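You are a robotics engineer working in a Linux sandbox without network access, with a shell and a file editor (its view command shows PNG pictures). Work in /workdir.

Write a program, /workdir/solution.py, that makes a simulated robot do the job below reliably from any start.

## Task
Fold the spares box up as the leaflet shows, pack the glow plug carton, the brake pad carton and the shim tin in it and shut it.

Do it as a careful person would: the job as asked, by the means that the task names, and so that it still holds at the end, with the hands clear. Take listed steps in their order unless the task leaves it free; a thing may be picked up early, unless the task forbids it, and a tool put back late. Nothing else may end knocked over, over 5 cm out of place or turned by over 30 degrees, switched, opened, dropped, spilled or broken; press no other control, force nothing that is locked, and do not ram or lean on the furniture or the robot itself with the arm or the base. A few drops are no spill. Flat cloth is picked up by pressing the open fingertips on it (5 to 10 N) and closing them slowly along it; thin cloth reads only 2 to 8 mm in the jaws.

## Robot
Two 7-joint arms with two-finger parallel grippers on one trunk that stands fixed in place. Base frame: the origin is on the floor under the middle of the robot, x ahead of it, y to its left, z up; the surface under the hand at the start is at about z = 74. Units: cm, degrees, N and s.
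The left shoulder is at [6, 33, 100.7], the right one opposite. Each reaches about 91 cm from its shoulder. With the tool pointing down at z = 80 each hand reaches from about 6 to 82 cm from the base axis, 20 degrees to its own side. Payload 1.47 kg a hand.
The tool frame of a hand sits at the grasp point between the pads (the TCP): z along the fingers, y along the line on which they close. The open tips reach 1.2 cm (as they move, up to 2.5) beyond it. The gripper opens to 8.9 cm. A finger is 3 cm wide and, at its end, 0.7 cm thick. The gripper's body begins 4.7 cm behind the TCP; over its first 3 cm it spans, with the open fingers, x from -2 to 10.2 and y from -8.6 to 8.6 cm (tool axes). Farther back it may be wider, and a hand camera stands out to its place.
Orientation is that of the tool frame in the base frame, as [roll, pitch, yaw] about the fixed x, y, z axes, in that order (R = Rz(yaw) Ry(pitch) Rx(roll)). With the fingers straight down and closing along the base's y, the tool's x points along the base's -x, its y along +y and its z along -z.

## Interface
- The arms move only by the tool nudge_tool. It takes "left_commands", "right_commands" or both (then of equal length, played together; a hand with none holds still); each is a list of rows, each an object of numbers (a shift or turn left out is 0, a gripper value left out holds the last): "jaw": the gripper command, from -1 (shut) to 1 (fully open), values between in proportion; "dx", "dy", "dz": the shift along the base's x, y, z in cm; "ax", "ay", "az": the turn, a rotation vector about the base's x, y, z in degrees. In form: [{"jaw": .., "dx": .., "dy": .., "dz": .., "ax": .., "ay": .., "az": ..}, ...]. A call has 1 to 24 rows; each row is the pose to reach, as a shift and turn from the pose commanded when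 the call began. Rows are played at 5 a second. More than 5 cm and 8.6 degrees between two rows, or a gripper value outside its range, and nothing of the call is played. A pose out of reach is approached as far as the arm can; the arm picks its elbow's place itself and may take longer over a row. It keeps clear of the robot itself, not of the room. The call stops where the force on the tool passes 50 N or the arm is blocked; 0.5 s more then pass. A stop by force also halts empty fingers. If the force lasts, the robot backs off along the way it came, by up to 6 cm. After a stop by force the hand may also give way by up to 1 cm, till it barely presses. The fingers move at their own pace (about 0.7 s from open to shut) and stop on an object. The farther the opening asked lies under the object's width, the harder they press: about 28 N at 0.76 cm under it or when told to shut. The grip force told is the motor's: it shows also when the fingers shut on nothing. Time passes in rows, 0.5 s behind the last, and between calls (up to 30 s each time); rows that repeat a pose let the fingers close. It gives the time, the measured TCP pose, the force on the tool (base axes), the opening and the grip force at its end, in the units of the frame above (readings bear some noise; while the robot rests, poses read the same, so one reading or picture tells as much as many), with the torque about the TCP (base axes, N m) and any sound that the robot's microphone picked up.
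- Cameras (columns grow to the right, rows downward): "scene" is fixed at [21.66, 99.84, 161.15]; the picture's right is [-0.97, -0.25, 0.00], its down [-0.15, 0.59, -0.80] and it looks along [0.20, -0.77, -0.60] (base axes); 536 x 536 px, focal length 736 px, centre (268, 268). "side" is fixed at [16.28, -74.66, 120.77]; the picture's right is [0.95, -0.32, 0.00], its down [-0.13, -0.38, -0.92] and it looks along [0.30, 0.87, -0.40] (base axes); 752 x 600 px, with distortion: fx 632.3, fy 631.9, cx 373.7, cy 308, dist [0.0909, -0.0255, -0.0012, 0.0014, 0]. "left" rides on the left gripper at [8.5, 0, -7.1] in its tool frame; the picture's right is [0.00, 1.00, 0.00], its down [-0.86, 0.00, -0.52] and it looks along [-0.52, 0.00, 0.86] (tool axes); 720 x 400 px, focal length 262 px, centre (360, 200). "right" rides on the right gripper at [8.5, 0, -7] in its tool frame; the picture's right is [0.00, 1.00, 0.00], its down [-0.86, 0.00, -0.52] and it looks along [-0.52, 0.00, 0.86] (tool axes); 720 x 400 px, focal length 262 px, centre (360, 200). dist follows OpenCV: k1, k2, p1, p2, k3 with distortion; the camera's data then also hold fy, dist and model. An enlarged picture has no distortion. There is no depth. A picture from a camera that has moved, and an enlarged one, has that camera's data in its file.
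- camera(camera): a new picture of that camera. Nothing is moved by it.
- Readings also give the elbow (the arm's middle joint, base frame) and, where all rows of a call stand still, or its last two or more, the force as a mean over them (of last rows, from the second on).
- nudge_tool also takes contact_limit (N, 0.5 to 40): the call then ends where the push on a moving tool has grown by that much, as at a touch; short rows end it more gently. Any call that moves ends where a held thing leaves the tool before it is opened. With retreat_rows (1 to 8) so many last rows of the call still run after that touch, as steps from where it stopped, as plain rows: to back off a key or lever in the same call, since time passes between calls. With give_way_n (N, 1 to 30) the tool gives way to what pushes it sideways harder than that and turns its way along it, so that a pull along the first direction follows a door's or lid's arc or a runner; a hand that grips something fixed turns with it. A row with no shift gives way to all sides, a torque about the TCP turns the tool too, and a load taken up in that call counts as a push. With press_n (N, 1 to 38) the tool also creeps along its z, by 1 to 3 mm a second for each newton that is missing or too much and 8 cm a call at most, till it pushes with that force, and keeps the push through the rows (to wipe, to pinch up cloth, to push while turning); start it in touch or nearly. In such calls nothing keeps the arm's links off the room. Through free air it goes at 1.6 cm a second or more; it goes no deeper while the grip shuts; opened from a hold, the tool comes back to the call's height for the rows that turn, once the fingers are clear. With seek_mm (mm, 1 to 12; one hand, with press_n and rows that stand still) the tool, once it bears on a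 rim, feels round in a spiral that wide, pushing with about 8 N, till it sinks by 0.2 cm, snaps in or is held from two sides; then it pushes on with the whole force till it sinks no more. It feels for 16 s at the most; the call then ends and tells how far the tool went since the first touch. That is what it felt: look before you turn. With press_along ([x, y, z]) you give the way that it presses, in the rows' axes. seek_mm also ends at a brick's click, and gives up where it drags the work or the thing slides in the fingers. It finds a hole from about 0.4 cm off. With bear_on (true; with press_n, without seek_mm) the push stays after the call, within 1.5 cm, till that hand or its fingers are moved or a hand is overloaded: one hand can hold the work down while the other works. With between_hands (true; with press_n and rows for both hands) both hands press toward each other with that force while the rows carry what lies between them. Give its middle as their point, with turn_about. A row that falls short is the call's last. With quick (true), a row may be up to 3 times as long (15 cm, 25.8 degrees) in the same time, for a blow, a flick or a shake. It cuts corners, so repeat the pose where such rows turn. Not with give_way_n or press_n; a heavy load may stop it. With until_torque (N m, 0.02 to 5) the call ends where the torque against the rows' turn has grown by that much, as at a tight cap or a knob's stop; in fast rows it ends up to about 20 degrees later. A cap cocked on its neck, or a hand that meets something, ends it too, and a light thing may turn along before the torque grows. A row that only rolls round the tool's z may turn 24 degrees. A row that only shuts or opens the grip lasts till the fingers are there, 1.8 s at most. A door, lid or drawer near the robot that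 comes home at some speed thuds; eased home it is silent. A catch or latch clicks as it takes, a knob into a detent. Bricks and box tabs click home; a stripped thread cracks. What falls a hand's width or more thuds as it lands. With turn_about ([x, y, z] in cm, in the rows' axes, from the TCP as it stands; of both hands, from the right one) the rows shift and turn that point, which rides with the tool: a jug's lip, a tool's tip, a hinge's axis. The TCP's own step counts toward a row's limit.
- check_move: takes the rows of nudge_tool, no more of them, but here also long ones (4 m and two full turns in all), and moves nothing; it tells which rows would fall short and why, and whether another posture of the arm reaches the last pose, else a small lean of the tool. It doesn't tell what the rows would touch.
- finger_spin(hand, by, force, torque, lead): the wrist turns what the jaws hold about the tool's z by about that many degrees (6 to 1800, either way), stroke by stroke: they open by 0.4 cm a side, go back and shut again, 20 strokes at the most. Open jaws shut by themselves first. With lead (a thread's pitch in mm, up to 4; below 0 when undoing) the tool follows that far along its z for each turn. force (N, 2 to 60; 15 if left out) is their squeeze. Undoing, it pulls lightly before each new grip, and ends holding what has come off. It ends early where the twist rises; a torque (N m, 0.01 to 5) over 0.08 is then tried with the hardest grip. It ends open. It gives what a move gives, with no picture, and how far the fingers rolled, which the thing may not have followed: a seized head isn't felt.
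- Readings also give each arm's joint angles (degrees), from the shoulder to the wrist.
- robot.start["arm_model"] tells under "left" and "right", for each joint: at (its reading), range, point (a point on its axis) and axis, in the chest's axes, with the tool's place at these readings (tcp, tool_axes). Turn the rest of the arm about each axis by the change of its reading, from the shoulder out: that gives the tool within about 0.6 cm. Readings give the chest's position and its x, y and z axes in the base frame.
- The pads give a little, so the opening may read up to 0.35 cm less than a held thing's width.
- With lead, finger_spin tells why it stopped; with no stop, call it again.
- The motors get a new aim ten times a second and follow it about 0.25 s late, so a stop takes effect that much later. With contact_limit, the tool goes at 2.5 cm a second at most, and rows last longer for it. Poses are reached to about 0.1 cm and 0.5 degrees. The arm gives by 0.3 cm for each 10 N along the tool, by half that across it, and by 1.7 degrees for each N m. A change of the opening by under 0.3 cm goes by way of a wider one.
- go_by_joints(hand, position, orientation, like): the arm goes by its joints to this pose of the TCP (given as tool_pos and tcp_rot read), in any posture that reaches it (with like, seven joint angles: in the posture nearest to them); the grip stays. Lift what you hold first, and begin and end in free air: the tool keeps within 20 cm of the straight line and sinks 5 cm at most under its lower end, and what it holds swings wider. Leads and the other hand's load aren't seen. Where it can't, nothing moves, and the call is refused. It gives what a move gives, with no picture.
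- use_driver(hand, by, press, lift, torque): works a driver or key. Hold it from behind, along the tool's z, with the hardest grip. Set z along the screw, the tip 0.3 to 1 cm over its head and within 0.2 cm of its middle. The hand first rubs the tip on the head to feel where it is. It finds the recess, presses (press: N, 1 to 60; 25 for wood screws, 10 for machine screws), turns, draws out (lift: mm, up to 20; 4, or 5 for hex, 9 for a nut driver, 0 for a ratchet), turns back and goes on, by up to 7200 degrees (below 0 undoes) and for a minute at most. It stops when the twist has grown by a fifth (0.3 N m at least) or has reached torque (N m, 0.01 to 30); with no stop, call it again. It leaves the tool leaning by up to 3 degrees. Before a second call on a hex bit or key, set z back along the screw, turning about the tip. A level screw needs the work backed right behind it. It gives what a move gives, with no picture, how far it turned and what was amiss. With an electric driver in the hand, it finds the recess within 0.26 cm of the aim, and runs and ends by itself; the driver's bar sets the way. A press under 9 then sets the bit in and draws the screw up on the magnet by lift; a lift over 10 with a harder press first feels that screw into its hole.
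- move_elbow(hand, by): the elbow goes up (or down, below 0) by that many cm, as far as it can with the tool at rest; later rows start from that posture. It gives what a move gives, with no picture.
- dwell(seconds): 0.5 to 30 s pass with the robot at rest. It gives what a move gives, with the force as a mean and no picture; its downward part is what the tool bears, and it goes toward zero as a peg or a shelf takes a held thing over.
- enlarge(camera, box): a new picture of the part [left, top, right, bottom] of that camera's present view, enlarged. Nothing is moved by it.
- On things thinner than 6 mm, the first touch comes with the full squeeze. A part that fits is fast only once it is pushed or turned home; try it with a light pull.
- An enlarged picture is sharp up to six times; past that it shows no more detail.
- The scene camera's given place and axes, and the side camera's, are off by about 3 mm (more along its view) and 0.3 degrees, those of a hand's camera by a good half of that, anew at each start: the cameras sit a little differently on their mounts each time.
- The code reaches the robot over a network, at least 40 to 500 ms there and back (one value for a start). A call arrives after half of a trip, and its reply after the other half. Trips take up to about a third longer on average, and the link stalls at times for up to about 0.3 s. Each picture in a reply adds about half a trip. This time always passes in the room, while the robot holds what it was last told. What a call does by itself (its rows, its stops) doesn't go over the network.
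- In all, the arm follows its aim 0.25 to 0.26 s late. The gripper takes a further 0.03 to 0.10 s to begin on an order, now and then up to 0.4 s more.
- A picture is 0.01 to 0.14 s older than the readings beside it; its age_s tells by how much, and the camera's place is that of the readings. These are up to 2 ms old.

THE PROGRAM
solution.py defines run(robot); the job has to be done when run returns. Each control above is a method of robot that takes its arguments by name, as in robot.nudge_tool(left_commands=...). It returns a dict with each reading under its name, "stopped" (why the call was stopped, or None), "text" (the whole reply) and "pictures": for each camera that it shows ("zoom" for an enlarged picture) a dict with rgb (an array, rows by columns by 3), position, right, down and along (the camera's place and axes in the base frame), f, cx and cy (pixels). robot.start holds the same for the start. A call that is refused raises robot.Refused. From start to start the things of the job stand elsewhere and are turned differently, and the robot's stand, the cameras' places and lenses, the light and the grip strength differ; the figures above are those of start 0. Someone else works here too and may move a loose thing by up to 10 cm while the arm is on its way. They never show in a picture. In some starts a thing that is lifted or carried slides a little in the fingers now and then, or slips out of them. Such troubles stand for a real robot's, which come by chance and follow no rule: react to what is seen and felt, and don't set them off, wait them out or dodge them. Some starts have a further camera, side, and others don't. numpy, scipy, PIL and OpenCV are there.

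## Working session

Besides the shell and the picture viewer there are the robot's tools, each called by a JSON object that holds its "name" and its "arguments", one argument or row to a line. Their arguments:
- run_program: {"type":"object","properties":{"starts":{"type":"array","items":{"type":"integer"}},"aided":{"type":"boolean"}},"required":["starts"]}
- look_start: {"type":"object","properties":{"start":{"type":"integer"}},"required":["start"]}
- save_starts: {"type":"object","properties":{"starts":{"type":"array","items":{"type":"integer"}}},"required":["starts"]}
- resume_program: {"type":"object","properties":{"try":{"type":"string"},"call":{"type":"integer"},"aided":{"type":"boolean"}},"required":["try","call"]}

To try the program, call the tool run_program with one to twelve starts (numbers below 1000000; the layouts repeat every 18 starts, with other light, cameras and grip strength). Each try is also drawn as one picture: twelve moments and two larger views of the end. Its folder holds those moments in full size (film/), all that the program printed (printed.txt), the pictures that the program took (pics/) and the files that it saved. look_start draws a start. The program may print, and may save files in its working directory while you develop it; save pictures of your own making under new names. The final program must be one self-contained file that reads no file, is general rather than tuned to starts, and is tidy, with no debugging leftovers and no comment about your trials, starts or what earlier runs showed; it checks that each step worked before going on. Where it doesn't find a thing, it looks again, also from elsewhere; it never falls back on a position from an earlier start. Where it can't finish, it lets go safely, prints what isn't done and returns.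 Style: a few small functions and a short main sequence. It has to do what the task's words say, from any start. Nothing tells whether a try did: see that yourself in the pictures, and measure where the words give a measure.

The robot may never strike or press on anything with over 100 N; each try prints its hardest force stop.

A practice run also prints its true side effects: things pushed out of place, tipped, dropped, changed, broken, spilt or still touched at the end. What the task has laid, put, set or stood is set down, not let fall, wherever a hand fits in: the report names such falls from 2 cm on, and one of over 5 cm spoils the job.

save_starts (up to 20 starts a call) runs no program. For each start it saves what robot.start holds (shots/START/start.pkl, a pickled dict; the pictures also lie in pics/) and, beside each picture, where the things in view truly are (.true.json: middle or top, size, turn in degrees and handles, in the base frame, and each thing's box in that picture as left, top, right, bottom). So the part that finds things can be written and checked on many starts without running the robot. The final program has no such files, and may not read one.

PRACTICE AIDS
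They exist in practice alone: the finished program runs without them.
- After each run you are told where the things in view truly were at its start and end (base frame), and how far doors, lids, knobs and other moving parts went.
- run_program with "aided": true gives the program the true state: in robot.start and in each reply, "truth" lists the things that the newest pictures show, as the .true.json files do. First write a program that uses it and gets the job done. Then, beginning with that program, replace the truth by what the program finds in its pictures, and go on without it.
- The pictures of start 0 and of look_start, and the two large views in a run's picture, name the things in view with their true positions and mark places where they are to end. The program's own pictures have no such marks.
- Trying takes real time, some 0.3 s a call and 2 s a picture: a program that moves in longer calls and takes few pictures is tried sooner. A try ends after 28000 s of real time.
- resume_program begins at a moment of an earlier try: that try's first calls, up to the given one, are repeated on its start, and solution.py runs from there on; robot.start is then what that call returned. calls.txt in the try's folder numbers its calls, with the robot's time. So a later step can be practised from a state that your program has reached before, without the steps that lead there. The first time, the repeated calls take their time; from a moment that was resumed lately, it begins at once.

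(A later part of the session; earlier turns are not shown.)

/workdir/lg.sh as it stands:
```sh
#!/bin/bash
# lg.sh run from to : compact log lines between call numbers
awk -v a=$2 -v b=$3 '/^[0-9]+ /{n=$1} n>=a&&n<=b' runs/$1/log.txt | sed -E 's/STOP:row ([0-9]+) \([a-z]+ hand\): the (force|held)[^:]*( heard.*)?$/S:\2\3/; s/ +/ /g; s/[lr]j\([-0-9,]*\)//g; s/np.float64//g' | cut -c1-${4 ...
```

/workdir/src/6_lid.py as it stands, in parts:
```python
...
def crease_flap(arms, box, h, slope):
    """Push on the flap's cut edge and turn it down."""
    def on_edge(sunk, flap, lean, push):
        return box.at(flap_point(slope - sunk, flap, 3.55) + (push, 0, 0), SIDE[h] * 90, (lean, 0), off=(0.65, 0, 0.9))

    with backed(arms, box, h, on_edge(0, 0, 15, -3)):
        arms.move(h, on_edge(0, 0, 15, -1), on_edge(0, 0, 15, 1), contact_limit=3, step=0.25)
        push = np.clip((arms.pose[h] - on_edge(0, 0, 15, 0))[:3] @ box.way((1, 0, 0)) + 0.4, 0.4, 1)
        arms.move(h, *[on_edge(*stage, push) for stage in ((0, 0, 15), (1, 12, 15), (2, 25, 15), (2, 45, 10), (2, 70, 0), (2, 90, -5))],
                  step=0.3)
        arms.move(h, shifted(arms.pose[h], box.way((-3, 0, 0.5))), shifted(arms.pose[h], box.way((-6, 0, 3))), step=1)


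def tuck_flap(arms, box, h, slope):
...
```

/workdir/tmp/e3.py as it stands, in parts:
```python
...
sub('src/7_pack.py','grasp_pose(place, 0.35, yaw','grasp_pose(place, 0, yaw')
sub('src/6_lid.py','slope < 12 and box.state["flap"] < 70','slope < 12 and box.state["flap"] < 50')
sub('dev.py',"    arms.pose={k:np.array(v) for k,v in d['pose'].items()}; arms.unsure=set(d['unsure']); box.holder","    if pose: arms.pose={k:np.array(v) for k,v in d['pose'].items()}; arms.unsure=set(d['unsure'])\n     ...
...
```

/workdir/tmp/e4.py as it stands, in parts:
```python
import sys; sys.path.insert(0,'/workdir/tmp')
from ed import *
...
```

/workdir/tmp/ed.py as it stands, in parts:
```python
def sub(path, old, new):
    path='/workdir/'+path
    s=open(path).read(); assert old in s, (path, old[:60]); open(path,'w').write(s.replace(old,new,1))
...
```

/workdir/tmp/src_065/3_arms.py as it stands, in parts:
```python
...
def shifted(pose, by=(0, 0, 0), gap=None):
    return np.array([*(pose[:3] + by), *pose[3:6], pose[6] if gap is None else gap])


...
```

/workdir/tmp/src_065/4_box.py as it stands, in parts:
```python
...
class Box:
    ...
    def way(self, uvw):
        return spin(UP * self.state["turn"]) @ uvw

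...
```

```bash
cd /workdir && ./lg.sh 066_start1061 0 20 200; echo ...; ./lg.sh 066_start1061 75 150 170
```

```text
1 experiment l(3.9,10.5,26.5) r(-0.3,-8.7,26.5) 
3 LOOK1 err(-0.19,-0.06,-0.1) BW=40 LID=1/-1 LW=52/53 RW=0/-0 FL=-2/-0 agree [0.98, 0.98] 0.7s
== raise_back [] call 3 t=349.8
4 raise_back l(16.0,17.9,8.2)w0.01 r(-6.8,-3.3,8.0)w3.01 LF=90 FW=89 BW=41 
6 LOOK2 err(-0.23,-0.11,0.1) agree [0.38, 0.96] 0.2s
7 pinch_front_wall r(-6.7,-3.3,1.9) 
8 pinch_front_wall r(-6.7,-3.3,1.9)w0.96 
9 raise_back l(15.7,6.1,3.5) 
10 raise_back r(-6.7,-3.3,1.9)w0.96 
11 raise_back l(6.6,5.8,11.7)F(4,4,-1) r(-6.7,-3.6,2.3)F(-1,-3,5)w0.99 LID=19 LW=46 box(54.0, -4.3, 43.0, 6) 
12 raise_back l(3.2,5.8,11.4)F(6,5,1) r(-6.8,-3.6,2.2)F(-4,-4,6)w0.94 LID=41 box(53.8, -4.4, 44.0, 5) 
13 raise_back l(3.1,5.8,11.4)F(6,5,1) r(-6.9,-3.6,2.2)F(-6,-4,6)w0.94 
14 raise_back l(15.9,16.1,6.0) r(-6.7,-3.3,2.2)F(-0,-0,5)w0.94 BW=48 box(53.8, -4.2, 44.0, 5) 
15 raise_back l(6.1,24.2,16.1) r(-6.7,-3.3,2.2)F(-1,0,5)w0.94 
16 raise_back r(-6.7,-3.3,2.2)w2.97 box(53.8, -4.2, 44.0, 0) 
17 raise_back r(-6.9,-3.4,7.9) 
18 raise_back l(3.8,10.6,26.6)w8.87 r(-0.3,-8.7,26.5)w8.84 LID=20 
20 LOOK3 err(-0.21,-0.04,-0.6) BW=44/46 LID=22/20 agree [0.99, 1.0] 0.5s
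== pack [] call 20 t=386.1
 spares glow err(-0.05,0.06,-0) brak err(0.00,0.17,1) shim err(0.46,-0.15,65)
== pack_spare ['glow plug carton'] call 20 t=386.1
 plan 0.0 left 0.0 81.6 0.0
...
75 crease_wings l(12.2,8.3,11.0)w0.27 LW=55 
76 crease_wings r(11.7,-7.7,11.2)w0.33 RW=77 box(42.6, 0.0, 3.0, 0) 
77 crease_wings l(12.2,8.4,10.9)F(-0,3,-1)w0.27 r(12.0,-8.4,11.1)F(-1,-3,1)w0.33 RW=55 
78 crease_wings l(12.2,8.3,11.0)w2.00 r(11.9,-8.3,11.0)w2.01 RW=49 
79 crease_wings l(11.6,10.5,17.5) r(11.4,-10.5,17.7) 
80 shut l(4.1,10.3,26.4)w8.86 r(3.9,-10.4,26.4)w8.89 
82 LOOK8 err(-0.22,0.07,-0.2) BW=43/46 LID=21/19 LW=55/55 RW=48/49 FL=1/-0 agree [0.93, 0.96] 0.6s
== lower_lid [] call 82 t=522.5
83 lower_lid l(12.0,17.0,13.7)w2.97 r(12.0,-16.9,14.0)w3.02 
84 lower_lid l(17.8,7.7,10.8) r(18.1,-7.8,10.5) 
85 lower_lid l(4.4,7.6,12.9) r(4.5,-7.5,12.8) BW=80 LID=29 box(41.8, 0.1, 2.0, 0) 
86 lower_lid l(2.6,7.5,11.9) r(2.7,-7.5,11.7) BW=86 LID=33 
89 lower_lid l(-1.5,6.3,8.0) r(-1.5,-6.3,7.9) LID=59 LW=87 RW=87 box(40.0, -0.1, 2.0, 0) 
90 lower_lid l(-1.6,7.0,8.0) r(-1.5,-7.1,7.8) 
91 lower_lid l(0.1,10.0,11.8) r(0.1,-10.1,11.6) BW=91 
92 shut l(4.1,10.6,26.7)w8.89 r(3.9,-10.6,26.6)w8.89 
93 shut l(4.1,10.6,26.7) r(3.9,-10.6,26.6) 
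95 LOOK9 err(-0.15,-0.10,0.4) BW=88/91 LID=61/59 LW=90/87 RW=90/87 FL=5/-0 agree [1.0, 1.0] 0.5s
== crease_flap ['left', (31.11832979321658)] call 95 t=548.6
96 backed l(-11.5,0.1,12.6)w0.01 r(10.6,-0.6,9.2)w0.00 
97 backed r(10.0,-0.5,2.0) 
98 backed r(8.0,-0.6,2.0) box(39.3, 0.0, 2.0, 0) 
99 crease_flap l(-8.0,-0.1,12.8) S:force
100 crease_flap l(-7.6,-0.0,7.8)F(-4,1,1) r(8.7,-0.7,2.0)F(4,0,0) LID=66 FL=70 box(39.5, 0.1, 1.0, 0) 
101 crease_flap l(-6.6,0.0,7.0)F(-4,0,2) r(8.8,-0.8,2.1)F(4,-1,-0) FL=100 
102 crease_flap l(-12.4,-0.0,9.8) FL=49 box(39.2, 0.1, 1.0, 0) 
103 backed r(10.0,-0.4,9.0) 
104 shut l(3.9,10.6,26.5)w8.89 r(4.1,-10.5,26.4)w8.91 
106 LOOK10 err(-0.27,-0.08,-0.1) BW=85/90 LID=70/66 LW=90/87 RW=90/87 FL=-41/49 agree [0.95, 0.95] 0.6s
== crease_flap ['left', (24.293418591395522)] call 106 t=571.5
107 backed l(-11.8,-0.2,10.9)w0.00 r(10.2,-0.7,8.9)w0.00 
108 backed r(10.2,-0.6,2.1) 
109 backed r(8.4,-0.5,2.2) box(38.7, 0.1, 0.0, 0) 
110 crease_flap l(-8.1,-0.0,10.9) 
111 crease_flap l(-6.9,0.1,5.8)F(-3,-1,0) LID=68 FL=98 
112 crease_flap l(-6.4,0.0,5.5)F(-4,-0,1) r(9.0,-0.5,2.2)F(3,0,1) FL=108 
113 crease_flap l(-12.4,0.1,8.5) FL=55 
114 backed r(10.2,-0.8,9.0) 
115 shut l(3.7,10.6,26.6)w8.87 r(4.2,-10.3,26.6)w8.88 
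117 LOOK11 err(-0.25,-0.10,-0.1) BW=87/90 LID=70/68 LW=90/87 RW=92/87 FL=55/55 agree [1.0, 0.99] 0.5s
== tuck_flap ['right', (22.54364386665239)] call 117 t=593.8
118 backed l(10.7,0.7,8.8)w0.00 r(-7.4,-0.3,12.8)w4.74 
119 backed l(9.9,0.4,2.3) 
120 backed l(8.1,0.6,2.4) box(37.9, 0.1, 0.0, 0) 
121 tuck_flap l(8.7,0.6,2.3)F(3,-0,-0) r(-3.9,0.1,8.8)F(-3,0,1) FL=96 box(38.1, 0.1, 0.0, 0) 
122 tuck_flap l(8.7,0.6,2.3)F(3,1,-0) r(-4.6,0.1,8.0)F(-2,-1,1)w2.71 FL=100 
123 tuck_flap r(-5.3,0.1,5.1) LID=85 FL=94 box(37.9, 0.1, 0.0, 0) 
124 tuck_flap r(-5.4,0.3,10.0) 
125 backed l(9.9,0.8,9.2) 
126 shut l(3.8,10.5,26.5)w8.89 r(3.8,-10.6,26.3)w8.88 
128 LOOK12 err(-0.18,-0.02,-0.1) BW=86/90 LID=93/85 LW=90/87 RW=90/87 FL=55/94 agree [1.0, 1.0] 0.5s
== push_back ['right'] call 128 t=614.3
129 push_back l(8.1,19.0,20.7) r(-10.1,0.2,7.3)w5.96 
130 push_back r(-1.4,-0.2,1.9) box(45.8, 0.1, 0.0, 0) 
131 push_back r(-2.2,-0.2,6.8) 
132 shut l(4.2,10.6,26.6) r(3.9,-10.7,26.3)w8.66 
134 LOOK13 err(-0.25,-0.05,-0.2) BW=86/90 LID=89/85 LW=90/87 RW=90/87 FL=64/94 agree [1.0, 1.0] 0.8s
== press_lid ['right'] call 134 t=631.9
135 press_lid l(3.8,17.0,18.5) r(-5.8,0.0,7.1)w0.01 
136 press_lid r(-5.7,-0.1,4.5)F(-1,-1,3) LID=91 FL=89 S:force
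137 press_lid r(-5.5,-0.1,4.4)F(-7,-7,27) FW=91 IW=90 
138 press_lid r(-5.8,-0.1,6.5) FW=89 
139 shut l(4.0,10.4,26.4) r(4.2,-10.4,26.5)w8.85 
141 LOOK14 err(-0.21,0.10,-0.3) BW=85/89 LID=95/91 LW=90/87 RW=90/87 FL=53/88 agree [1.0, 1.0] 0.6s
END real 335s LS=89 RS=89 RF=90 LB=90 RB=90 WT=89 IW=90 LW=87 LF=90 FW=89 BW=91 LID=91 RW=87 FL=89
```

```bash
cd /workdir && python3 - <<'E'
import sys; sys.path.insert(0,'/workdir/tmp')
from ed import sub
p='src/6_lid.py'
sub(p,'''shifted(arms.pose[h], box.way((-6, 0, 3))), step=1)
''','''shifted(arms.pose[h], box.way((-6, 0, 3))), step=1)
    box.state["flap"] = 50
''')
E
./build.sh dev
```

```text
(no output)
```

{"name": "run_program", "arguments": {
  "starts": [1047,1049,1051,1052,1053,1057,1059,1063,1072,1073,1074,1079],
  "aided": true
}}

```text
start 1047: the program ran to its end; ended at 640 s after 277 calls; force stops 0; side effects: none; picture: runs/067_start1047/film.png
truly, at the start (base frame, cm): spares box middle [45.0, -7.3, 74.1], turned -82.0 degrees; glow plug carton middle [36.4, 11.9, 74.9], turned 73.0 degrees; spares box inside top [45.2, -7.2, 74.3], turned -82.0 degrees; brake pad carton middle [54.0, 11.3, 74.9], turned -55.0 degrees; shim tin middle [41.3, -29.1, 74.9], turned 78.0 degrees; spares box left side middle [43.7, 2.5, 74.1], turned to 0.0 degrees (shut 90.0, open 0.0); spares box left back ear middle [52.9, 3.7, 74.1], turned to 0.0 degrees (shut 90.0, open 0.0); spares box right front ear middle [36.8, -18.2, 74.1], turned to -0.0 degrees (shut 90.0, open 0.0); spares box right side middle [46.3, -17.0, 74.1], turned to 0.0 degrees (shut 90.0, open 0.0); spares box left front ear middle [34.2, 1.2, 74.1], turned to -0.0 degrees (shut 90.0, open 0.0); spares box front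 wall middle [35.7, -8.5, 74.1], turned to -0.0 degrees (shut 90.0, open 0.0); spares box left lid wing middle [62.0, 3.9, 74.1], turned to 0.0 degrees (shut 90.0, open 0.0); spares box wall top middle [33.3, -8.8, 74.1], turned to -0.0 degrees (shut 90.0, open 0.0); spares box back wall middle [54.2, -6.0, 74.1], turned to -0.0 degrees (shut 90.0, open 0.0); spares box right back ear middle [55.5, -15.7, 74.1], turned to 0.0 degrees (shut 90.0, open 0.0); spares box inner wall middle [30.8, -9.2, 74.1], turned to 0.0 degrees (shut 90.0, open 0.0)
truly, at the end (base frame, cm): spares box middle [45.9, -0.1, 74.1], turned -89.0 degrees; glow plug carton middle [44.1, -4.3, 75.2], turned 1.0 degrees; spares box inside top [46.1, -0.1, 74.3], turned -89.0 degrees; brake pad carton middle [44.1, 4.0, 75.2], turned 0.0 degrees; shim tin middle [49.1, 0.3, 75.2], turned 94.0 degrees; sealed bearing middle [56.5, -52.0, 74.4], turned -90.0 degrees; sealed bearing middle [56.5, -58.0, 74.4], turned -90.0 degrees; sealed bearing middle [62.5, -52.0, 74.4], turned -90.0 degrees; spares box right side middle [46.1, -7.8, 76.3], turned to 89.1 degrees (shut 90.0, open 0.0); spares box right lid wing middle [46.3, -7.4, 76.8], turned to 87.3 degrees (shut 90.0, open 0.0); spares box left side middle [45.8, 7.6, 76.3], turned to 89.1 degrees (shut 90.0, open 0.0); spares box left lid wing middle [46.0, 7.2, 76.8], turned to 87.3 degrees (shut 90.0, open 0.0); sealed bearing middle [62.5, -58.0, 74.4], turned -90.0 degrees; spares box right front ear middle [39.2, -5.2, 76.3], turned to 89.5 degrees (shut 90.0, open 0.0); spares box left front ear middle [39.0, 4.8, 76.3], turned to 89.5 degrees (shut 90.0, open 0.0); input shaft middle [71.0, -50.5, 78.3], turned -90.0 degrees
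truly, parts that move: spares box left side turns from 90 (shut) to 0 (open) degrees: 0 at the start, 0 to 146 on the way, 89.1 at the end; spares box left back ear turns from 90 (shut) to 0 (open) degrees: 0 at the start, -27.9 to 162.7 on the way, 90.8 at the end; spares box right front ear turns from 90 (shut) to 0 (open) degrees: -0 at the start, -24.5 to 161.3 on the way, 89.5 at the end; spares box right side turns from 90 (shut) to 0 (open) degrees: 0 at the start, 0 to 144.7 on the way, 89.1 at the end; spares box left front ear turns from 90 (shut) to 0 (open) degrees: -0 at the start, -27.9 to 162 on the way, 89.5 at the end; spares box front wall turns from 90 (shut) to 0 (open) degrees: -0 at the start, -0 to 90.7 on the way, 89.4 at the end; spares box left lid wing turns from 90 (shut) to 0 (open) degrees: 0 at the start, 0 to 91.2 on the way, 87.3 at the end; spares box wall top turns from 90 (shut) to 0 (open) degrees: -0 at the start, -0 to 89.3 on the way, 89.3 at the end
The box is packed and shut.
END real 922s LS=88 LF=90 LB=92 RS=88 RF=90 RB=90 WT=89 IW=91 FW=91 BW=89 LID=90 LW=86 RW=86 FL=88

start 1049: the program ran to its end; ended at 674 s after 292 calls; force stops 0; side effects: none; picture: runs/067_start1049/film.png
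truly, at the start (base frame, cm): spares box middle [36.6, -3.4, 74.1], turned -88.0 degrees; glow plug carton middle [25.4, 14.5, 74.9], turned -111.0 degrees; spares box inside top [36.8, -3.4, 74.3], turned -88.0 degrees; brake pad carton middle [39.3, 14.4, 74.9], turned 124.0 degrees; shim tin middle [32.3, -27.6, 74.9], turned -106.0 degrees; spares box left back ear middle [45.5, 6.7, 74.1], turned to 0.0 degrees (shut 90.0, open 0.0); spares box right back ear middle [46.2, -12.9, 74.1], turned to 0.0 degrees (shut 90.0, open 0.0); spares box right side middle [37.0, -13.3, 74.1], turned to 0.0 degrees (shut 90.0, open 0.0); spares box left side middle [36.3, 6.4, 74.1], turned to 0.0 degrees (shut 90.0, open 0.0); spares box left lid wing middle [54.7, 6.0, 74.1], turned to 0.0 degrees (shut 90.0, open 0.0); spares box right lid wing middle [55.3, -11.6, 74.1], turned to 0.0 degrees (shut 90.0, open 0.0); spares box back wall middle [45.9, -3.1, 74.1], turned to -0.0 degrees (shut 90.0, open 0.0); spares box right front ear middle [27.4, -13.6, 74.1], turned to -0.0 degrees (shut 90.0, open 0.0); spares box lid middle [54.7, -2.8, 74.1], turned to 0.0 degrees (shut 90.0, open 0.0); spares box left front ear middle [26.7, 6.0, 74.1], turned to -0.0 degrees (shut 90.0, open 0.0); spares box front wall middle [27.3, -3.8, 74.1], turned to -0.0 degrees (shut 90.0, open 0.0)
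truly, at the end (base frame, cm): spares box middle [45.8, 0.4, 74.1], turned -89.0 degrees; glow plug carton middle [44.3, -3.5, 75.2], turned -179.0 degrees; spares box inside top [46.0, 0.4, 74.3], turned -89.0 degrees; brake pad carton middle [44.1, 4.6, 75.2], turned -179.0 degrees; shim tin middle [49.2, 0.7, 75.2], turned -89.0 degrees; sealed bearing middle [51.5, -47.0, 74.4], turned -90.0 degrees; sealed bearing middle [51.5, -53.0, 74.4], turned -90.0 degrees; sealed bearing middle [57.5, -47.0, 74.4], turned -90.0 degrees; sealed bearing middle [57.5, -53.0, 74.4], turned -90.0 degrees; input shaft middle [66.0, -45.5, 78.3], turned -90.0 degrees; geared output shaft middle [66.0, -52.5, 77.3], turned -90.0 degrees; spares box left side middle [45.6, 8.1, 76.3], turned to 89.1 degrees (shut 90.0, open 0.0); spares box left lid wing middle [45.9, 7.7, 76.8], turned to 87.3 degrees (shut 90.0, open 0.0); spares box right side middle [46.0, -7.3, 76.3], turned to 89.1 degrees (shut 90.0, open 0.0); spares box right lid wing middle [46.2, -6.8, 76.8], turned to 87.3 degrees (shut 90.0, open 0.0); spares box left front ear middle [38.9, 5.2, 76.3], turned to 89.5 degrees (shut 90.0, open 0.0)
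truly, parts that move: spares box left back ear turns from 90 (shut) to 0 (open) degrees: 0 at the start, -23 to 159.8 on the way, 89.5 at the end; spares box right back ear turns from 90 (shut) to 0 (open) degrees: 0 at the start, -27.4 to 161.7 on the way, 89.5 at the end; spares box right side turns from 90 (shut) to 0 (open) degrees: 0 at the start, 0 to 145.8 on the way, 89.1 at the end; spares box left side turns from 90 (shut) to 0 (open) degrees: 0 at the start, 0 to 144.2 on the way, 89.1 at the end; spares box left lid wing turns from 90 (shut) to 0 (open) degrees: 0 at the start, 0 to 87.3 on the way, 87.3 at the end; spares box right lid wing turns from 90 (shut) to 0 (open) degrees: 0 at the start, -0.8 to 87.3 on the way, 87.3 at the end; spares box back wall turns from 90 (shut) to 0 (open) degrees: -0 at the start, -0.9 to 90.6 on the way, 89.8 at the end; spares box right front ear turns from 90 (shut) to 0 (open) degrees: -0 at the start, -27.4 to 163.2 on the way, 89.5 at the end
The box is packed and shut.
END real 948s LS=89 LF=90 LB=90 RS=89 RF=90 RB=91 WT=89 IW=92 FW=91 BW=91 LID=90 LW=86 RW=86 FL=89

start 1051: the program ran to its end; ended at 642 s after 297 calls; force stops 0; side effects: none; picture: runs/067_start1051/film.png
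truly, at the start (base frame, cm): spares box middle [42.6, -8.4, 74.1], turned -106.0 degrees; glow plug carton middle [41.4, 12.8, 74.9], turned -34.0 degrees; spares box inside top [42.8, -8.4, 74.3], turned -106.0 degrees; brake pad carton middle [24.2, 13.1, 74.9], turned 51.0 degrees; shim tin middle [43.2, -28.2, 74.9], turned -26.0 degrees; spares box left side middle [45.3, 1.1, 74.1], turned to 0.0 degrees (shut 90.0, open 0.0); spares box left front ear middle [36.1, 3.7, 74.1], turned to -0.0 degrees (shut 90.0, open 0.0); spares box left back ear middle [54.2, -1.5, 74.1], turned to 0.0 degrees (shut 90.0, open 0.0); spares box left lid wing middle [62.7, -4.9, 74.1], turned to 0.0 degrees (shut 90.0, open 0.0); spares box right side middle [39.9, -17.8, 74.1], turned to 0.0 degrees (shut 90.0, open 0.0); spares box right back ear middle [48.8, -20.3, 74.1], turned to 0.0 degrees (shut 90.0, open 0.0); spares box front wall middle [33.6, -5.8, 74.1], turned to -0.0 degrees (shut 90.0, open 0.0); spares box back wall middle [51.6, -10.9, 74.1], turned to -0.0 degrees (shut 90.0, open 0.0); spares box right front ear middle [30.8, -15.2, 74.1], turned to -0.0 degrees (shut 90.0, open 0.0); spares box wall top middle [31.2, -5.1, 74.1], turned to -0.0 degrees (shut 90.0, open 0.0); spares box inner wall middle [28.9, -4.5, 74.1], turned to 0.0 degrees (shut 90.0, open 0.0)
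truly, at the end (base frame, cm): spares box middle [38.5, 0.3, 74.1], turned -94.0 degrees; glow plug carton middle [36.6, -3.6, 75.2], turned -4.0 degrees; spares box inside top [38.7, 0.3, 74.3], turned -94.0 degrees; brake pad carton middle [37.5, 4.5, 75.2], turned -4.0 degrees; shim tin middle [42.0, 0.3, 75.2], turned -20.0 degrees; sealed bearing middle [51.5, -47.0, 74.4], turned -90.0 degrees; sealed bearing middle [51.5, -53.0, 74.4], turned -90.0 degrees; sealed bearing middle [57.5, -47.0, 74.4], turned -90.0 degrees; sealed bearing middle [57.5, -53.0, 74.4], turned -90.0 degrees; input shaft middle [66.0, -45.5, 78.3], turned -90.0 degrees; spares box left lid wing middle [39.1, 7.5, 77.4], turned to 87.1 degrees (shut 90.0, open 0.0); spares box left side middle [39.1, 7.9, 76.3], turned to 88.8 degrees (shut 90.0, open 0.0); spares box right lid wing middle [38.1, -7.0, 77.4], turned to 87.0 degrees (shut 90.0, open 0.0); spares box right side middle [38.0, -7.4, 76.3], turned to 88.8 degrees (shut 90.0, open 0.0); geared output shaft middle [66.0, -52.5, 77.3], turned -90.0 degrees; spares box left front ear middle [32.1, 5.7, 76.4], turned to 89.5 degrees (shut 90.0, open 0.0)
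truly, parts that move: spares box left side turns from 90 (shut) to 0 (open) degrees: 0 at the start, 0 to 144.3 on the way, 88.8 at the end; spares box left front ear turns from 90 (shut) to 0 (open) degrees: -0 at the start, -23.4 to 164.6 on the way, 89.5 at the end; spares box left back ear turns from 90 (shut) to 0 (open) degrees: 0 at the start, -23.4 to 163 on the way, 90 at the end; spares box left lid wing turns from 90 (shut) to 0 (open) degrees: 0 at the start, 0 to 100.3 on the way, 87.1 at the end; spares box right side turns from 90 (shut) to 0 (open) degrees: 0 at the start, 0 to 145.5 on the way, 88.8 at the end; spares box right back ear turns from 90 (shut) to 0 (open) degrees: 0 at the start, -26.5 to 161.6 on the way, 90.2 at the end; spares box front wall turns from 90 (shut) to 0 (open) degrees: -0 at the start, -0.3 to 90.9 on the way, 89.3 at the end; spares box back wall turns from 90 (shut) to 0 (open) degrees: -0 at the start, -0.8 to 91.2 on the way, 90.6 at the end
Mishap: a wing or the flap is outside
Mishap: a wing or the flap is outside
Mishap: a wing or the flap is outside
Mishap: a wing or the flap is outside
Mishap: a wing or the flap is outside
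Mishap: a wing or the flap is outside
Not done: shut the lid
END real 922s LS=89 LF=90 LB=90 RS=88 RF=90 RB=90 WT=86 IW=93 FW=90 BW=91 LID=85 RW=86 LW=86 FL=22

start 1052: the program ran to its end; ended at 592 s after 276 calls; force stops 0; side effects: none; picture: runs/067_start1052/film.png
truly, at the start (base frame, cm): spares box middle [43.7, -0.2, 74.1], turned -122.0 degrees; glow plug carton middle [36.6, 19.8, 74.9], turned -143.0 degrees; spares box inside top [43.8, -0.3, 74.3], turned -122.0 degrees; brake pad carton middle [53.0, 16.1, 74.9], turned 157.0 degrees; shim tin middle [32.6, -19.6, 74.9], turned 176.0 degrees; spares box right back ear middle [46.4, -13.4, 74.1], turned to 0.0 degrees (shut 90.0, open 0.0); spares box right lid wing middle [54.7, -17.4, 74.1], turned to 0.0 degrees (shut 90.0, open 0.0); spares box right side middle [38.5, -8.6, 74.1], turned to 0.0 degrees (shut 90.0, open 0.0); spares box back wall middle [51.6, -5.1, 74.1], turned to -0.0 degrees (shut 90.0, open 0.0); spares box lid middle [59.1, -9.8, 74.1], turned to 0.0 degrees (shut 90.0, open 0.0); spares box left front ear middle [40.7, 13.1, 74.1], turned to -0.0 degrees (shut 90.0, open 0.0); spares box left side middle [48.9, 8.1, 74.1], turned to 0.0 degrees (shut 90.0, open 0.0); spares box lid flap middle [66.2, -14.1, 74.1], turned to 0.0 degrees (shut 90.0, open 0.0); spares box right front ear middle [30.4, -3.6, 74.1], turned to -0.0 degrees (shut 90.0, open 0.0); spares box left back ear middle [56.7, 3.2, 74.1], turned to 0.0 degrees (shut 90.0, open 0.0); spares box left lid wing middle [64.0, -2.4, 74.1], turned to 0.0 degrees (shut 90.0, open 0.0)
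truly, at the end (base frame, cm): spares box middle [45.9, 0.6, 74.1], turned -93.0 degrees; glow plug carton middle [44.0, -3.1, 75.2], turned 176.0 degrees; spares box inside top [46.0, 0.6, 74.3], turned -93.0 degrees; brake pad carton middle [44.5, 4.7, 75.2], turned 176.0 degrees; shim tin middle [49.1, 0.8, 75.2], turned -173.0 degrees; sealed bearing middle [51.5, -42.0, 74.4], turned -90.0 degrees; sealed bearing middle [51.5, -48.0, 74.4], turned -90.0 degrees; sealed bearing middle [57.5, -42.0, 74.4], turned -90.0 degrees; sealed bearing middle [57.5, -48.0, 74.4], turned -90.0 degrees; input shaft middle [66.0, -40.5, 78.3], turned -90.0 degrees; geared output shaft middle [66.0, -47.5, 77.3], turned -90.0 degrees; spares box left side middle [46.3, 8.3, 76.3], turned to 89.1 degrees (shut 90.0, open 0.0); spares box left lid wing middle [46.5, 7.9, 76.8], turned to 87.3 degrees (shut 90.0, open 0.0); spares box left front ear middle [39.3, 6.0, 76.3], turned to 89.5 degrees (shut 90.0, open 0.0); spares box right side middle [45.4, -7.1, 76.3], turned to 89.1 degrees (shut 90.0, open 0.0); spares box right lid wing middle [45.7, -6.7, 76.8], turned to 87.3 degrees (shut 90.0, open 0.0)
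truly, parts that move: spares box right back ear turns from 90 (shut) to 0 (open) degrees: 0 at the start, -26.6 to 161 on the way, 89.5 at the end; spares box right lid wing turns from 90 (shut) to 0 (open) degrees: 0 at the start, -1.2 to 93.4 on the way, 87.3 at the end; spares box right side turns from 90 (shut) to 0 (open) degrees: 0 at the start, 0 to 145.5 on the way, 89.1 at the end; spares box back wall turns from 90 (shut) to 0 (open) degrees: -0 at the start, -1.9 to 90.6 on the way, 89.8 at the end; spares box lid turns from 90 (shut) to 0 (open) degrees: 0 at the start, -0.2 to 90.4 on the way, 90.4 at the end; spares box left front ear turns from 90 (shut) to 0 (open) degrees: -0 at the start, -22.2 to 160.8 on the way, 89.5 at the end; spares box left side turns from 90 (shut) to 0 (open) degrees: 0 at the start, 0 to 143.9 on the way, 89.1 at the end; spares box lid flap turns from 90 (shut) to 0 (open) degrees: 0 at the start, 0 to 106.8 on the way, 88.2 at the end
The box is packed and shut.
END real 863s RS=88 RF=90 RB=90 LS=89 LF=90 LB=90 WT=89 IW=91 FW=90 BW=91 LID=90 RW=86 LW=86 FL=90

start 1053: the program ran to its end; ended at 579 s after 280 calls; force stops 0; side effects: none; picture: runs/067_start1053/film.png
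truly, at the start (base frame, cm): spares box middle [44.1, -1.6, 74.1], turned -107.0 degrees; glow plug carton middle [36.7, 16.4, 74.9], turned 78.0 degrees; spares box inside top [44.2, -1.6, 74.3], turned -107.0 degrees; brake pad carton middle [25.0, 17.3, 74.9], turned -140.0 degrees; shim tin middle [45.2, -19.7, 74.9], turned 20.0 degrees; spares box right side middle [41.3, -11.0, 74.1], turned to 0.0 degrees (shut 90.0, open 0.0); spares box right back ear middle [50.1, -13.6, 74.1], turned to 0.0 degrees (shut 90.0, open 0.0); spares box back wall middle [53.0, -4.2, 74.1], turned to -0.0 degrees (shut 90.0, open 0.0); spares box right front ear middle [32.1, -8.2, 74.1], turned to -0.0 degrees (shut 90.0, open 0.0); spares box left front ear middle [37.7, 10.5, 74.1], turned to -0.0 degrees (shut 90.0, open 0.0); spares box right lid wing middle [59.2, -15.3, 74.1], turned to 0.0 degrees (shut 90.0, open 0.0); spares box left side middle [46.8, 7.8, 74.1], turned to 0.0 degrees (shut 90.0, open 0.0); spares box front wall middle [35.1, 1.1, 74.1], turned to -0.0 degrees (shut 90.0, open 0.0); spares box lid middle [61.4, -6.7, 74.1], turned to 0.0 degrees (shut 90.0, open 0.0); spares box wall top middle [32.7, 1.8, 74.1], turned to -0.0 degrees (shut 90.0, open 0.0); spares box left back ear middle [55.7, 5.2, 74.1], turned to 0.0 degrees (shut 90.0, open 0.0)
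truly, at the end (base frame, cm): spares box middle [45.8, -0.2, 74.1], turned -90.0 degrees; glow plug carton middle [43.9, -4.5, 75.2], turned 0.0 degrees; spares box inside top [46.0, -0.2, 74.3], turned -90.0 degrees; brake pad carton middle [44.1, 3.7, 75.2], turned -180.0 degrees; shim tin middle [48.8, 0.0, 75.2], turned 36.0 degrees; sealed bearing middle [51.5, -42.0, 74.4], turned -90.0 degrees; sealed bearing middle [51.5, -48.0, 74.4], turned -90.0 degrees; sealed bearing middle [57.5, -42.0, 74.4], turned -90.0 degrees; sealed bearing middle [57.5, -48.0, 74.4], turned -90.0 degrees; input shaft middle [66.0, -40.5, 78.3], turned -90.0 degrees; geared output shaft middle [66.0, -47.5, 77.3], turned -90.0 degrees; spares box right side middle [45.8, -7.8, 76.3], turned to 89.1 degrees (shut 90.0, open 0.0); spares box right lid wing middle [46.1, -7.4, 76.8], turned to 87.3 degrees (shut 90.0, open 0.0); spares box left side middle [45.8, 7.5, 76.3], turned to 89.1 degrees (shut 90.0, open 0.0); spares box left lid wing middle [46.1, 7.1, 76.8], turned to 87.3 degrees (shut 90.0, open 0.0); spares box right front ear middle [39.0, -5.1, 76.3], turned to 89.5 degrees (shut 90.0, open 0.0)
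truly, parts that move: spares box right side turns from 90 (shut) to 0 (open) degrees: 0 at the start, 0 to 144.2 on the way, 89.1 at the end; spares box right back ear turns from 90 (shut) to 0 (open) degrees: 0 at the start, -23.2 to 161.6 on the way, 89.5 at the end; spares box back wall turns from 90 (shut) to 0 (open) degrees: -0 at the start, -0.8 to 90.6 on the way, 89.7 at the end; spares box right front ear turns from 90 (shut) to 0 (open) degrees: -0 at the start, -23.2 to 161.8 on the way, 89.5 at the end; spares box left front ear turns from 90 (shut) to 0 (open) degrees: -0 at the start, -29.9 to 163.6 on the way, 89.5 at the end; spares box right lid wing turns from 90 (shut) to 0 (open) degrees: 0 at the start, 0 to 95.7 on the way, 87.3 at the end; spares box left side turns from 90 (shut) to 0 (open) degrees: 0 at the start, 0 to 147 on the way, 89.1 at the end; spares box front wall turns from 90 (shut) to 0 (open) degrees: -0 at the start, -0.2 to 90.7 on the way, 89.3 at the end
The box is packed and shut.
END real 902s RS=88 RF=90 RB=89 LS=89 LF=90 LB=90 WT=89 IW=91 FW=89 BW=89 LID=90 RW=86 LW=86 FL=89

start 1057: the program ran to its end; ended at 632 s after 277 calls; force stops 0; side effects: none; picture: runs/067_start1057/film.png
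truly, at the start (base frame, cm): spares box middle [45.2, -3.0, 74.1], turned -60.0 degrees; glow plug carton middle [41.8, 18.2, 74.9], turned -18.0 degrees; spares box inside top [45.3, -2.9, 74.3], turned -60.0 degrees; brake pad carton middle [56.2, 20.7, 74.9], turned 12.0 degrees; shim tin middle [44.5, -24.3, 74.9], turned 170.0 degrees; spares box right side middle [50.1, -11.5, 74.1], turned to 0.0 degrees (shut 90.0, open 0.0); spares box right front ear middle [41.8, -16.3, 74.1], turned to -0.0 degrees (shut 90.0, open 0.0); spares box right back ear middle [58.1, -6.9, 74.1], turned to 0.0 degrees (shut 90.0, open 0.0); spares box front wall middle [37.1, -7.7, 74.1], turned to -0.0 degrees (shut 90.0, open 0.0); spares box wall top middle [34.9, -8.9, 74.1], turned to -0.0 degrees (shut 90.0, open 0.0); spares box inner wall middle [32.8, -10.1, 74.1], turned to 0.0 degrees (shut 90.0, open 0.0); spares box back wall middle [53.3, 1.6, 74.1], turned to -0.0 degrees (shut 90.0, open 0.0); spares box left back ear middle [48.4, 10.1, 74.1], turned to 0.0 degrees (shut 90.0, open 0.0); spares box right lid wing middle [65.6, -1.5, 74.1], turned to 0.0 degrees (shut 90.0, open 0.0); spares box left side middle [40.3, 5.5, 74.1], turned to 0.0 degrees (shut 90.0, open 0.0); sealed bearing middle [61.5, -42.0, 74.4], turned -90.0 degrees
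truly, at the end (base frame, cm): spares box middle [45.9, -0.4, 74.1], turned -91.0 degrees; glow plug carton middle [44.1, -4.3, 75.2], turned -2.0 degrees; spares box inside top [46.1, -0.4, 74.3], turned -91.0 degrees; brake pad carton middle [44.5, 3.6, 75.2], turned -1.0 degrees; shim tin middle [49.4, -0.4, 75.2], turned -177.0 degrees; sealed bearing middle [61.5, -42.0, 74.4], turned -90.0 degrees; sealed bearing middle [61.5, -48.0, 74.4], turned -90.0 degrees; spares box right side middle [45.8, -8.1, 76.3], turned to 89.1 degrees (shut 90.0, open 0.0); spares box right lid wing middle [46.0, -7.7, 76.8], turned to 87.3 degrees (shut 90.0, open 0.0); sealed bearing middle [67.5, -42.0, 74.4], turned -90.0 degrees; spares box left side middle [46.1, 7.3, 76.3], turned to 89.1 degrees (shut 90.0, open 0.0); spares box left lid wing middle [46.3, 6.9, 76.8], turned to 87.3 degrees (shut 90.0, open 0.0); sealed bearing middle [67.5, -48.0, 74.4], turned -90.0 degrees; spares box right front ear middle [39.0, -5.2, 76.3], turned to 89.5 degrees (shut 90.0, open 0.0); spares box left front ear middle [39.2, 4.7, 76.3], turned to 89.5 degrees (shut 90.0, open 0.0)
truly, parts that move: spares box right side turns from 90 (shut) to 0 (open) degrees: 0 at the start, 0 to 145.5 on the way, 89.1 at the end; spares box right front ear turns from 90 (shut) to 0 (open) degrees: -0 at the start, -26.5 to 162 on the way, 89.5 at the end; spares box right back ear turns from 90 (shut) to 0 (open) degrees: 0 at the start, -26.5 to 163.7 on the way, 89.5 at the end; spares box front wall turns from 90 (shut) to 0 (open) degrees: -0 at the start, -0.2 to 90.7 on the way, 89.4 at the end; spares box wall top turns from 90 (shut) to 0 (open) degrees: -0 at the start, -0 to 88 on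 the way, 88 at the end; spares box inner wall turns from 90 (shut) to 0 (open) degrees: 0 at the start, 0 to 122 on the way, 92.5 at the end; spares box back wall turns from 90 (shut) to 0 (open) degrees: -0 at the start, -0.8 to 90.6 on the way, 89.8 at the end; spares box left back ear turns from 90 (shut) to 0 (open) degrees: 0 at the start, -25 to 162.1 on the way, 89.5 at the end
The box is packed and shut.
END real 900s LS=89 LF=90 LB=89 RS=88 RF=89 RB=90 WT=88 IW=93 FW=91 BW=91 LID=89 LW=86 RW=86 FL=89

start 1059: the program ran to its end; ended at 583 s after 274 calls; force stops 0; side effects: none; picture: runs/067_start1059/film.png
truly, at the start (base frame, cm): spares box middle [42.2, -8.3, 74.1], turned -88.0 degrees; glow plug carton middle [28.6, 8.2, 74.9], turned -116.0 degrees; spares box inside top [42.4, -8.3, 74.3], turned -88.0 degrees; brake pad carton middle [39.1, 10.6, 74.9], turned -67.0 degrees; shim tin middle [38.6, -27.0, 74.9], turned 32.0 degrees; spares box right side middle [42.7, -18.1, 74.1], turned to 0.0 degrees (shut 90.0, open 0.0); spares box right front ear middle [33.1, -18.5, 74.1], turned to -0.0 degrees (shut 90.0, open 0.0); spares box left side middle [41.8, 1.5, 74.1], turned to 0.0 degrees (shut 90.0, open 0.0); spares box left front ear middle [32.3, 1.1, 74.1], turned to -0.0 degrees (shut 90.0, open 0.0); spares box right back ear middle [51.9, -17.7, 74.1], turned to 0.0 degrees (shut 90.0, open 0.0); spares box left back ear middle [51.1, 1.9, 74.1], turned to 0.0 degrees (shut 90.0, open 0.0); spares box front wall middle [32.9, -8.7, 74.1], turned to -0.0 degrees (shut 90.0, open 0.0); spares box wall top middle [30.4, -8.8, 74.1], turned to -0.0 degrees (shut 90.0, open 0.0); spares box back wall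 middle [51.5, -7.9, 74.1], turned to -0.0 degrees (shut 90.0, open 0.0); spares box inner wall middle [28.0, -8.9, 74.1], turned to 0.0 degrees (shut 90.0, open 0.0); spares box right lid wing middle [61.0, -16.3, 74.1], turned to 0.0 degrees (shut 90.0, open 0.0)
truly, at the end (base frame, cm): spares box middle [46.0, 0.0, 74.1], turned -89.0 degrees; glow plug carton middle [44.1, -4.3, 75.2], turned -179.0 degrees; spares box inside top [46.1, 0.0, 74.3], turned -89.0 degrees; brake pad carton middle [44.4, 3.8, 75.2], turned 1.0 degrees; shim tin middle [49.3, 0.2, 75.2], turned 47.0 degrees; sealed bearing middle [51.5, -47.0, 74.4], turned -90.0 degrees; sealed bearing middle [51.5, -53.0, 74.4], turned -90.0 degrees; sealed bearing middle [57.5, -47.0, 74.4], turned -90.0 degrees; sealed bearing middle [57.5, -53.0, 74.4], turned -90.0 degrees; geared output shaft middle [66.0, -52.5, 77.3], turned -90.0 degrees; spares box right side middle [46.1, -7.7, 76.3], turned to 89.1 degrees (shut 90.0, open 0.0); spares box left side middle [45.8, 7.7, 76.3], turned to 89.1 degrees (shut 90.0, open 0.0); spares box right lid wing middle [46.3, -7.3, 76.8], turned to 87.3 degrees (shut 90.0, open 0.0); spares box left lid wing middle [46.1, 7.3, 76.8], turned to 87.3 degrees (shut 90.0, open 0.0); spares box right front ear middle [39.2, -5.1, 76.3], turned to 89.5 degrees (shut 90.0, open 0.0); spares box left front ear middle [39.0, 4.8, 76.3], turned to 89.5 degrees (shut 90.0, open 0.0)
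truly, parts that move: spares box right side turns from 90 (shut) to 0 (open) degrees: 0 at the start, 0 to 144.7 on the way, 89.1 at the end; spares box right front ear turns from 90 (shut) to 0 (open) degrees: -0 at the start, -24.5 to 163.3 on the way, 89.5 at the end; spares box left side turns from 90 (shut) to 0 (open) degrees: 0 at the start, 0 to 146.3 on the way, 89.1 at the end; spares box left front ear turns from 90 (shut) to 0 (open) degrees: -0 at the start, -27.9 to 161.8 on the way, 89.5 at the end; spares box right back ear turns from 90 (shut) to 0 (open) degrees: 0 at the start, -24.5 to 162.5 on the way, 89.7 at the end; spares box left back ear turns from 90 (shut) to 0 (open) degrees: 0 at the start, -27.9 to 160.7 on the way, 89.5 at the end; spares box front wall turns from 90 (shut) to 0 (open) degrees: -0 at the start, -0.2 to 90.7 on the way, 89.4 at the end; spares box wall top turns from 90 (shut) to 0 (open) degrees: -0 at the start, -0 to 89.3 on the way, 89.3 at the end
The box is packed and shut.
END real 906s LS=89 LF=90 LB=89 RS=89 RF=90 RB=90 WT=89 IW=91 FW=91 BW=91 LID=90 LW=86 RW=86 FL=89

start 1063: the program ran to its end; ended at 668 s after 323 calls; force stops 0; side effects: none; picture: runs/067_start1063/film.png
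truly, at the start (base frame, cm): spares box middle [35.6, 21.8, 74.1], turned -121.0 degrees; glow plug carton middle [38.7, -4.2, 74.9], turned -165.0 degrees; spares box inside top [35.7, 21.7, 74.3], turned -121.0 degrees; brake pad carton middle [53.1, 30.3, 74.9], turned -140.0 degrees; shim tin middle [38.2, -12.9, 74.9], turned 45.0 degrees; spares box right lid wing middle [46.7, 4.7, 74.1], turned to 0.0 degrees (shut 90.0, open 0.0); spares box right back ear middle [38.4, 8.6, 74.1], turned to 0.0 degrees (shut 90.0, open 0.0); spares box lid middle [51.0, 12.4, 74.1], turned to 0.0 degrees (shut 90.0, open 0.0); spares box lid flap middle [58.1, 8.0, 74.1], turned to 0.0 degrees (shut 90.0, open 0.0); spares box left side middle [40.7, 30.2, 74.1], turned to 0.0 degrees (shut 90.0, open 0.0); spares box back wall middle [43.5, 17.0, 74.1], turned to -0.0 degrees (shut 90.0, open 0.0); spares box left front ear middle [32.6, 35.2, 74.1], turned to -0.0 degrees (shut 90.0, open 0.0); spares box left back ear middle [48.6, 25.3, 74.1], turned to 0.0 degrees (shut 90.0, open 0.0); spares box right side middle [30.4, 13.5, 74.1], turned to 0.0 degrees (shut 90.0, open 0.0); spares box left lid wing middle [55.9, 19.7, 74.1], turned to 0.0 degrees (shut 90.0, open 0.0); spares box front wall middle [27.6, 26.7, 74.1], turned to -0.0 degrees (shut 90.0, open 0.0)
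truly, at the end (base frame, cm): spares box middle [37.8, 3.8, 74.1], turned -95.0 degrees; glow plug carton middle [35.5, 0.3, 75.2], turned 175.0 degrees; spares box inside top [38.0, 3.8, 74.3], turned -95.0 degrees; brake pad carton middle [36.3, 7.8, 75.2], turned 175.0 degrees; shim tin middle [40.6, 3.9, 75.2], turned 55.0 degrees; sealed bearing middle [51.5, -38.0, 74.4], turned -90.0 degrees; sealed bearing middle [51.5, -32.0, 74.4], turned -90.0 degrees; sealed bearing middle [57.5, -32.0, 74.4], turned -90.0 degrees; spares box left lid wing middle [38.6, 11.0, 77.1], turned to 87.2 degrees (shut 90.0, open 0.0); spares box left side middle [38.5, 11.4, 76.3], turned to 89.1 degrees (shut 90.0, open 0.0); spares box left front ear middle [31.4, 9.3, 76.3], turned to 89.5 degrees (shut 90.0, open 0.0); geared output shaft middle [66.0, -37.5, 77.3], turned -90.0 degrees; input shaft middle [66.0, -30.5, 78.3], turned -90.0 degrees; spares box left back ear middle [45.1, 8.4, 76.3], turned to 89.8 degrees (shut 90.0, open 0.0); spares box lid flap middle [30.0, 4.5, 78.6], turned to 17.2 degrees (shut 90.0, open 0.0); spares box wall top middle [31.0, 4.4, 78.5], turned to 89.6 degrees (shut 90.0, open 0.0)
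truly, parts that move: spares box right lid wing turns from 90 (shut) to 0 (open) degrees: 0 at the start, -1.1 to 87.2 on the way, 87.2 at the end; spares box right back ear turns from 90 (shut) to 0 (open) degrees: 0 at the start, -19.5 to 163.4 on the way, 89.9 at the end; spares box lid turns from 90 (shut) to 0 (open) degrees: 0 at the start, -0.3 to 87.4 on the way, 87.3 at the end; spares box lid flap turns from 90 (shut) to 0 (open) degrees: 0 at the start, 0 to 43.1 on the way, 17.2 at the end; spares box left side turns from 90 (shut) to 0 (open) degrees: 0 at the start, 0 to 145.1 on the way, 89.1 at the end; spares box back wall turns from 90 (shut) to 0 (open) degrees: -0 at the start, -0.8 to 90.6 on the way, 90.3 at the end; spares box left front ear turns from 90 (shut) to 0 (open) degrees: -0 at the start, -25.5 to 160.5 on the way, 89.5 at the end; spares box left back ear turns from 90 (shut) to 0 (open) degrees: 0 at the start, -25.5 to 163.1 on the way, 89.8 at the end
Mishap: a place is out of reach
Mishap: a wing or the flap is outside
Mishap: a wing or the flap is outside
Mishap: a wing or the flap is outside
Mishap: a wing or the flap is outside
Mishap: a wing or the flap is outside
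Mishap: a wing or the flap is outside
Not done: shut the lid
END real 997s RS=90 RF=90 RB=90 LS=89 LF=90 LB=89 WT=90 IW=89 FW=91 BW=91 LID=87 RW=87 LW=87 FL=17

start 1072: the program ran to its end; ended at 743 s after 307 calls; force stops 0; side effects: none; picture: runs/067_start1072/film.png
truly, at the start (base frame, cm): spares box middle [56.0, -3.8, 74.1], turned -55.0 degrees; glow plug carton middle [38.5, 7.5, 74.9], turned 39.0 degrees; spares box inside top [56.2, -3.7, 74.3], turned -55.0 degrees; brake pad carton middle [57.1, 17.7, 74.9], turned 5.0 degrees; shim tin middle [63.3, -23.8, 74.9], turned -104.0 degrees; spares box right front ear middle [53.9, -17.4, 74.1], turned to -0.0 degrees (shut 90.0, open 0.0); spares box wall top middle [46.4, -10.7, 74.1], turned to -0.0 degrees (shut 90.0, open 0.0); spares box right side middle [61.7, -11.8, 74.1], turned to 0.0 degrees (shut 90.0, open 0.0); spares box inner wall middle [44.4, -12.1, 74.1], turned to 0.0 degrees (shut 90.0, open 0.0); spares box front wall middle [48.4, -9.3, 74.1], turned to -0.0 degrees (shut 90.0, open 0.0); spares box left side middle [50.3, 4.2, 74.1], turned to 0.0 degrees (shut 90.0, open 0.0); spares box right back ear middle [69.3, -6.4, 74.1], turned to 0.0 degrees (shut 90.0, open 0.0); spares box left back ear middle [57.9, 9.5, 74.1], turned to 0.0 degrees (shut 90.0, open 0.0); spares box left front ear middle [42.6, -1.4, 74.1], turned to -0.0 degrees (shut 90.0, open 0.0); spares box back wall middle [63.6, 1.6, 74.1], turned to -0.0 degrees (shut 90.0, open 0.0); spares box left lid wing middle [65.9, 14.0, 74.1], turned to 0.0 degrees (shut 90.0, open 0.0)
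truly, at the end (base frame, cm): spares box middle [45.9, 0.1, 74.1], turned -91.0 degrees; glow plug carton middle [44.1, -3.9, 75.2], turned 0.0 degrees; spares box inside top [46.1, 0.1, 74.3], turned -91.0 degrees; brake pad carton middle [44.5, 4.2, 75.2], turned -1.0 degrees; shim tin middle [49.0, 0.3, 75.2], turned -90.0 degrees; spares box left side middle [46.0, 7.8, 76.3], turned to 89.3 degrees (shut 90.0, open 0.0); spares box left lid wing middle [46.4, 7.4, 76.8], turned to 87.3 degrees (shut 90.0, open 0.0); spares box right side middle [45.8, -7.6, 76.3], turned to 89.7 degrees (shut 90.0, open 0.0); spares box right lid wing middle [46.2, -7.2, 76.8], turned to 87.4 degrees (shut 90.0, open 0.0); spares box left front ear middle [39.1, 5.1, 76.3], turned to 89.5 degrees (shut 90.0, open 0.0); spares box right front ear middle [39.0, -4.8, 76.3], turned to 89.5 degrees (shut 90.0, open 0.0)
truly, parts that move: spares box right front ear turns from 90 (shut) to 0 (open) degrees: -0 at the start, -60.1 to 163.1 on the way, 89.5 at the end; spares box wall top turns from 90 (shut) to 0 (open) degrees: -0 at the start, -0 to 98.7 on the way, 90.6 at the end; spares box right side turns from 90 (shut) to 0 (open) degrees: 0 at the start, 0 to 154.9 on the way, 89.7 at the end; spares box inner wall turns from 90 (shut) to 0 (open) degrees: 0 at the start, 0 to 108 on the way, 89.1 at the end; spares box front wall turns from 90 (shut) to 0 (open) degrees: -0 at the start, -0.2 to 90.8 on the way, 89.3 at the end; spares box left side turns from 90 (shut) to 0 (open) degrees: 0 at the start, 0 to 145.5 on the way, 89.3 at the end; spares box right back ear turns from 90 (shut) to 0 (open) degrees: 0 at the start, -60.1 to 162.8 on the way, 90 at the end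; spares box left back ear turns from 90 (shut) to 0 (open) degrees: 0 at the start, -26.5 to 162 on the way, 90.1 at the end
The box is packed and shut.
END real 1009s LS=88 LF=90 LB=91 RS=90 RF=90 RB=90 WT=90 IW=90 FW=90 BW=88 LID=91 LW=86 RW=88 FL=87

start 1073: the program ran to its end; ended at 663 s after 284 calls; force stops 0; side effects: none; picture: runs/067_start1073/film.png
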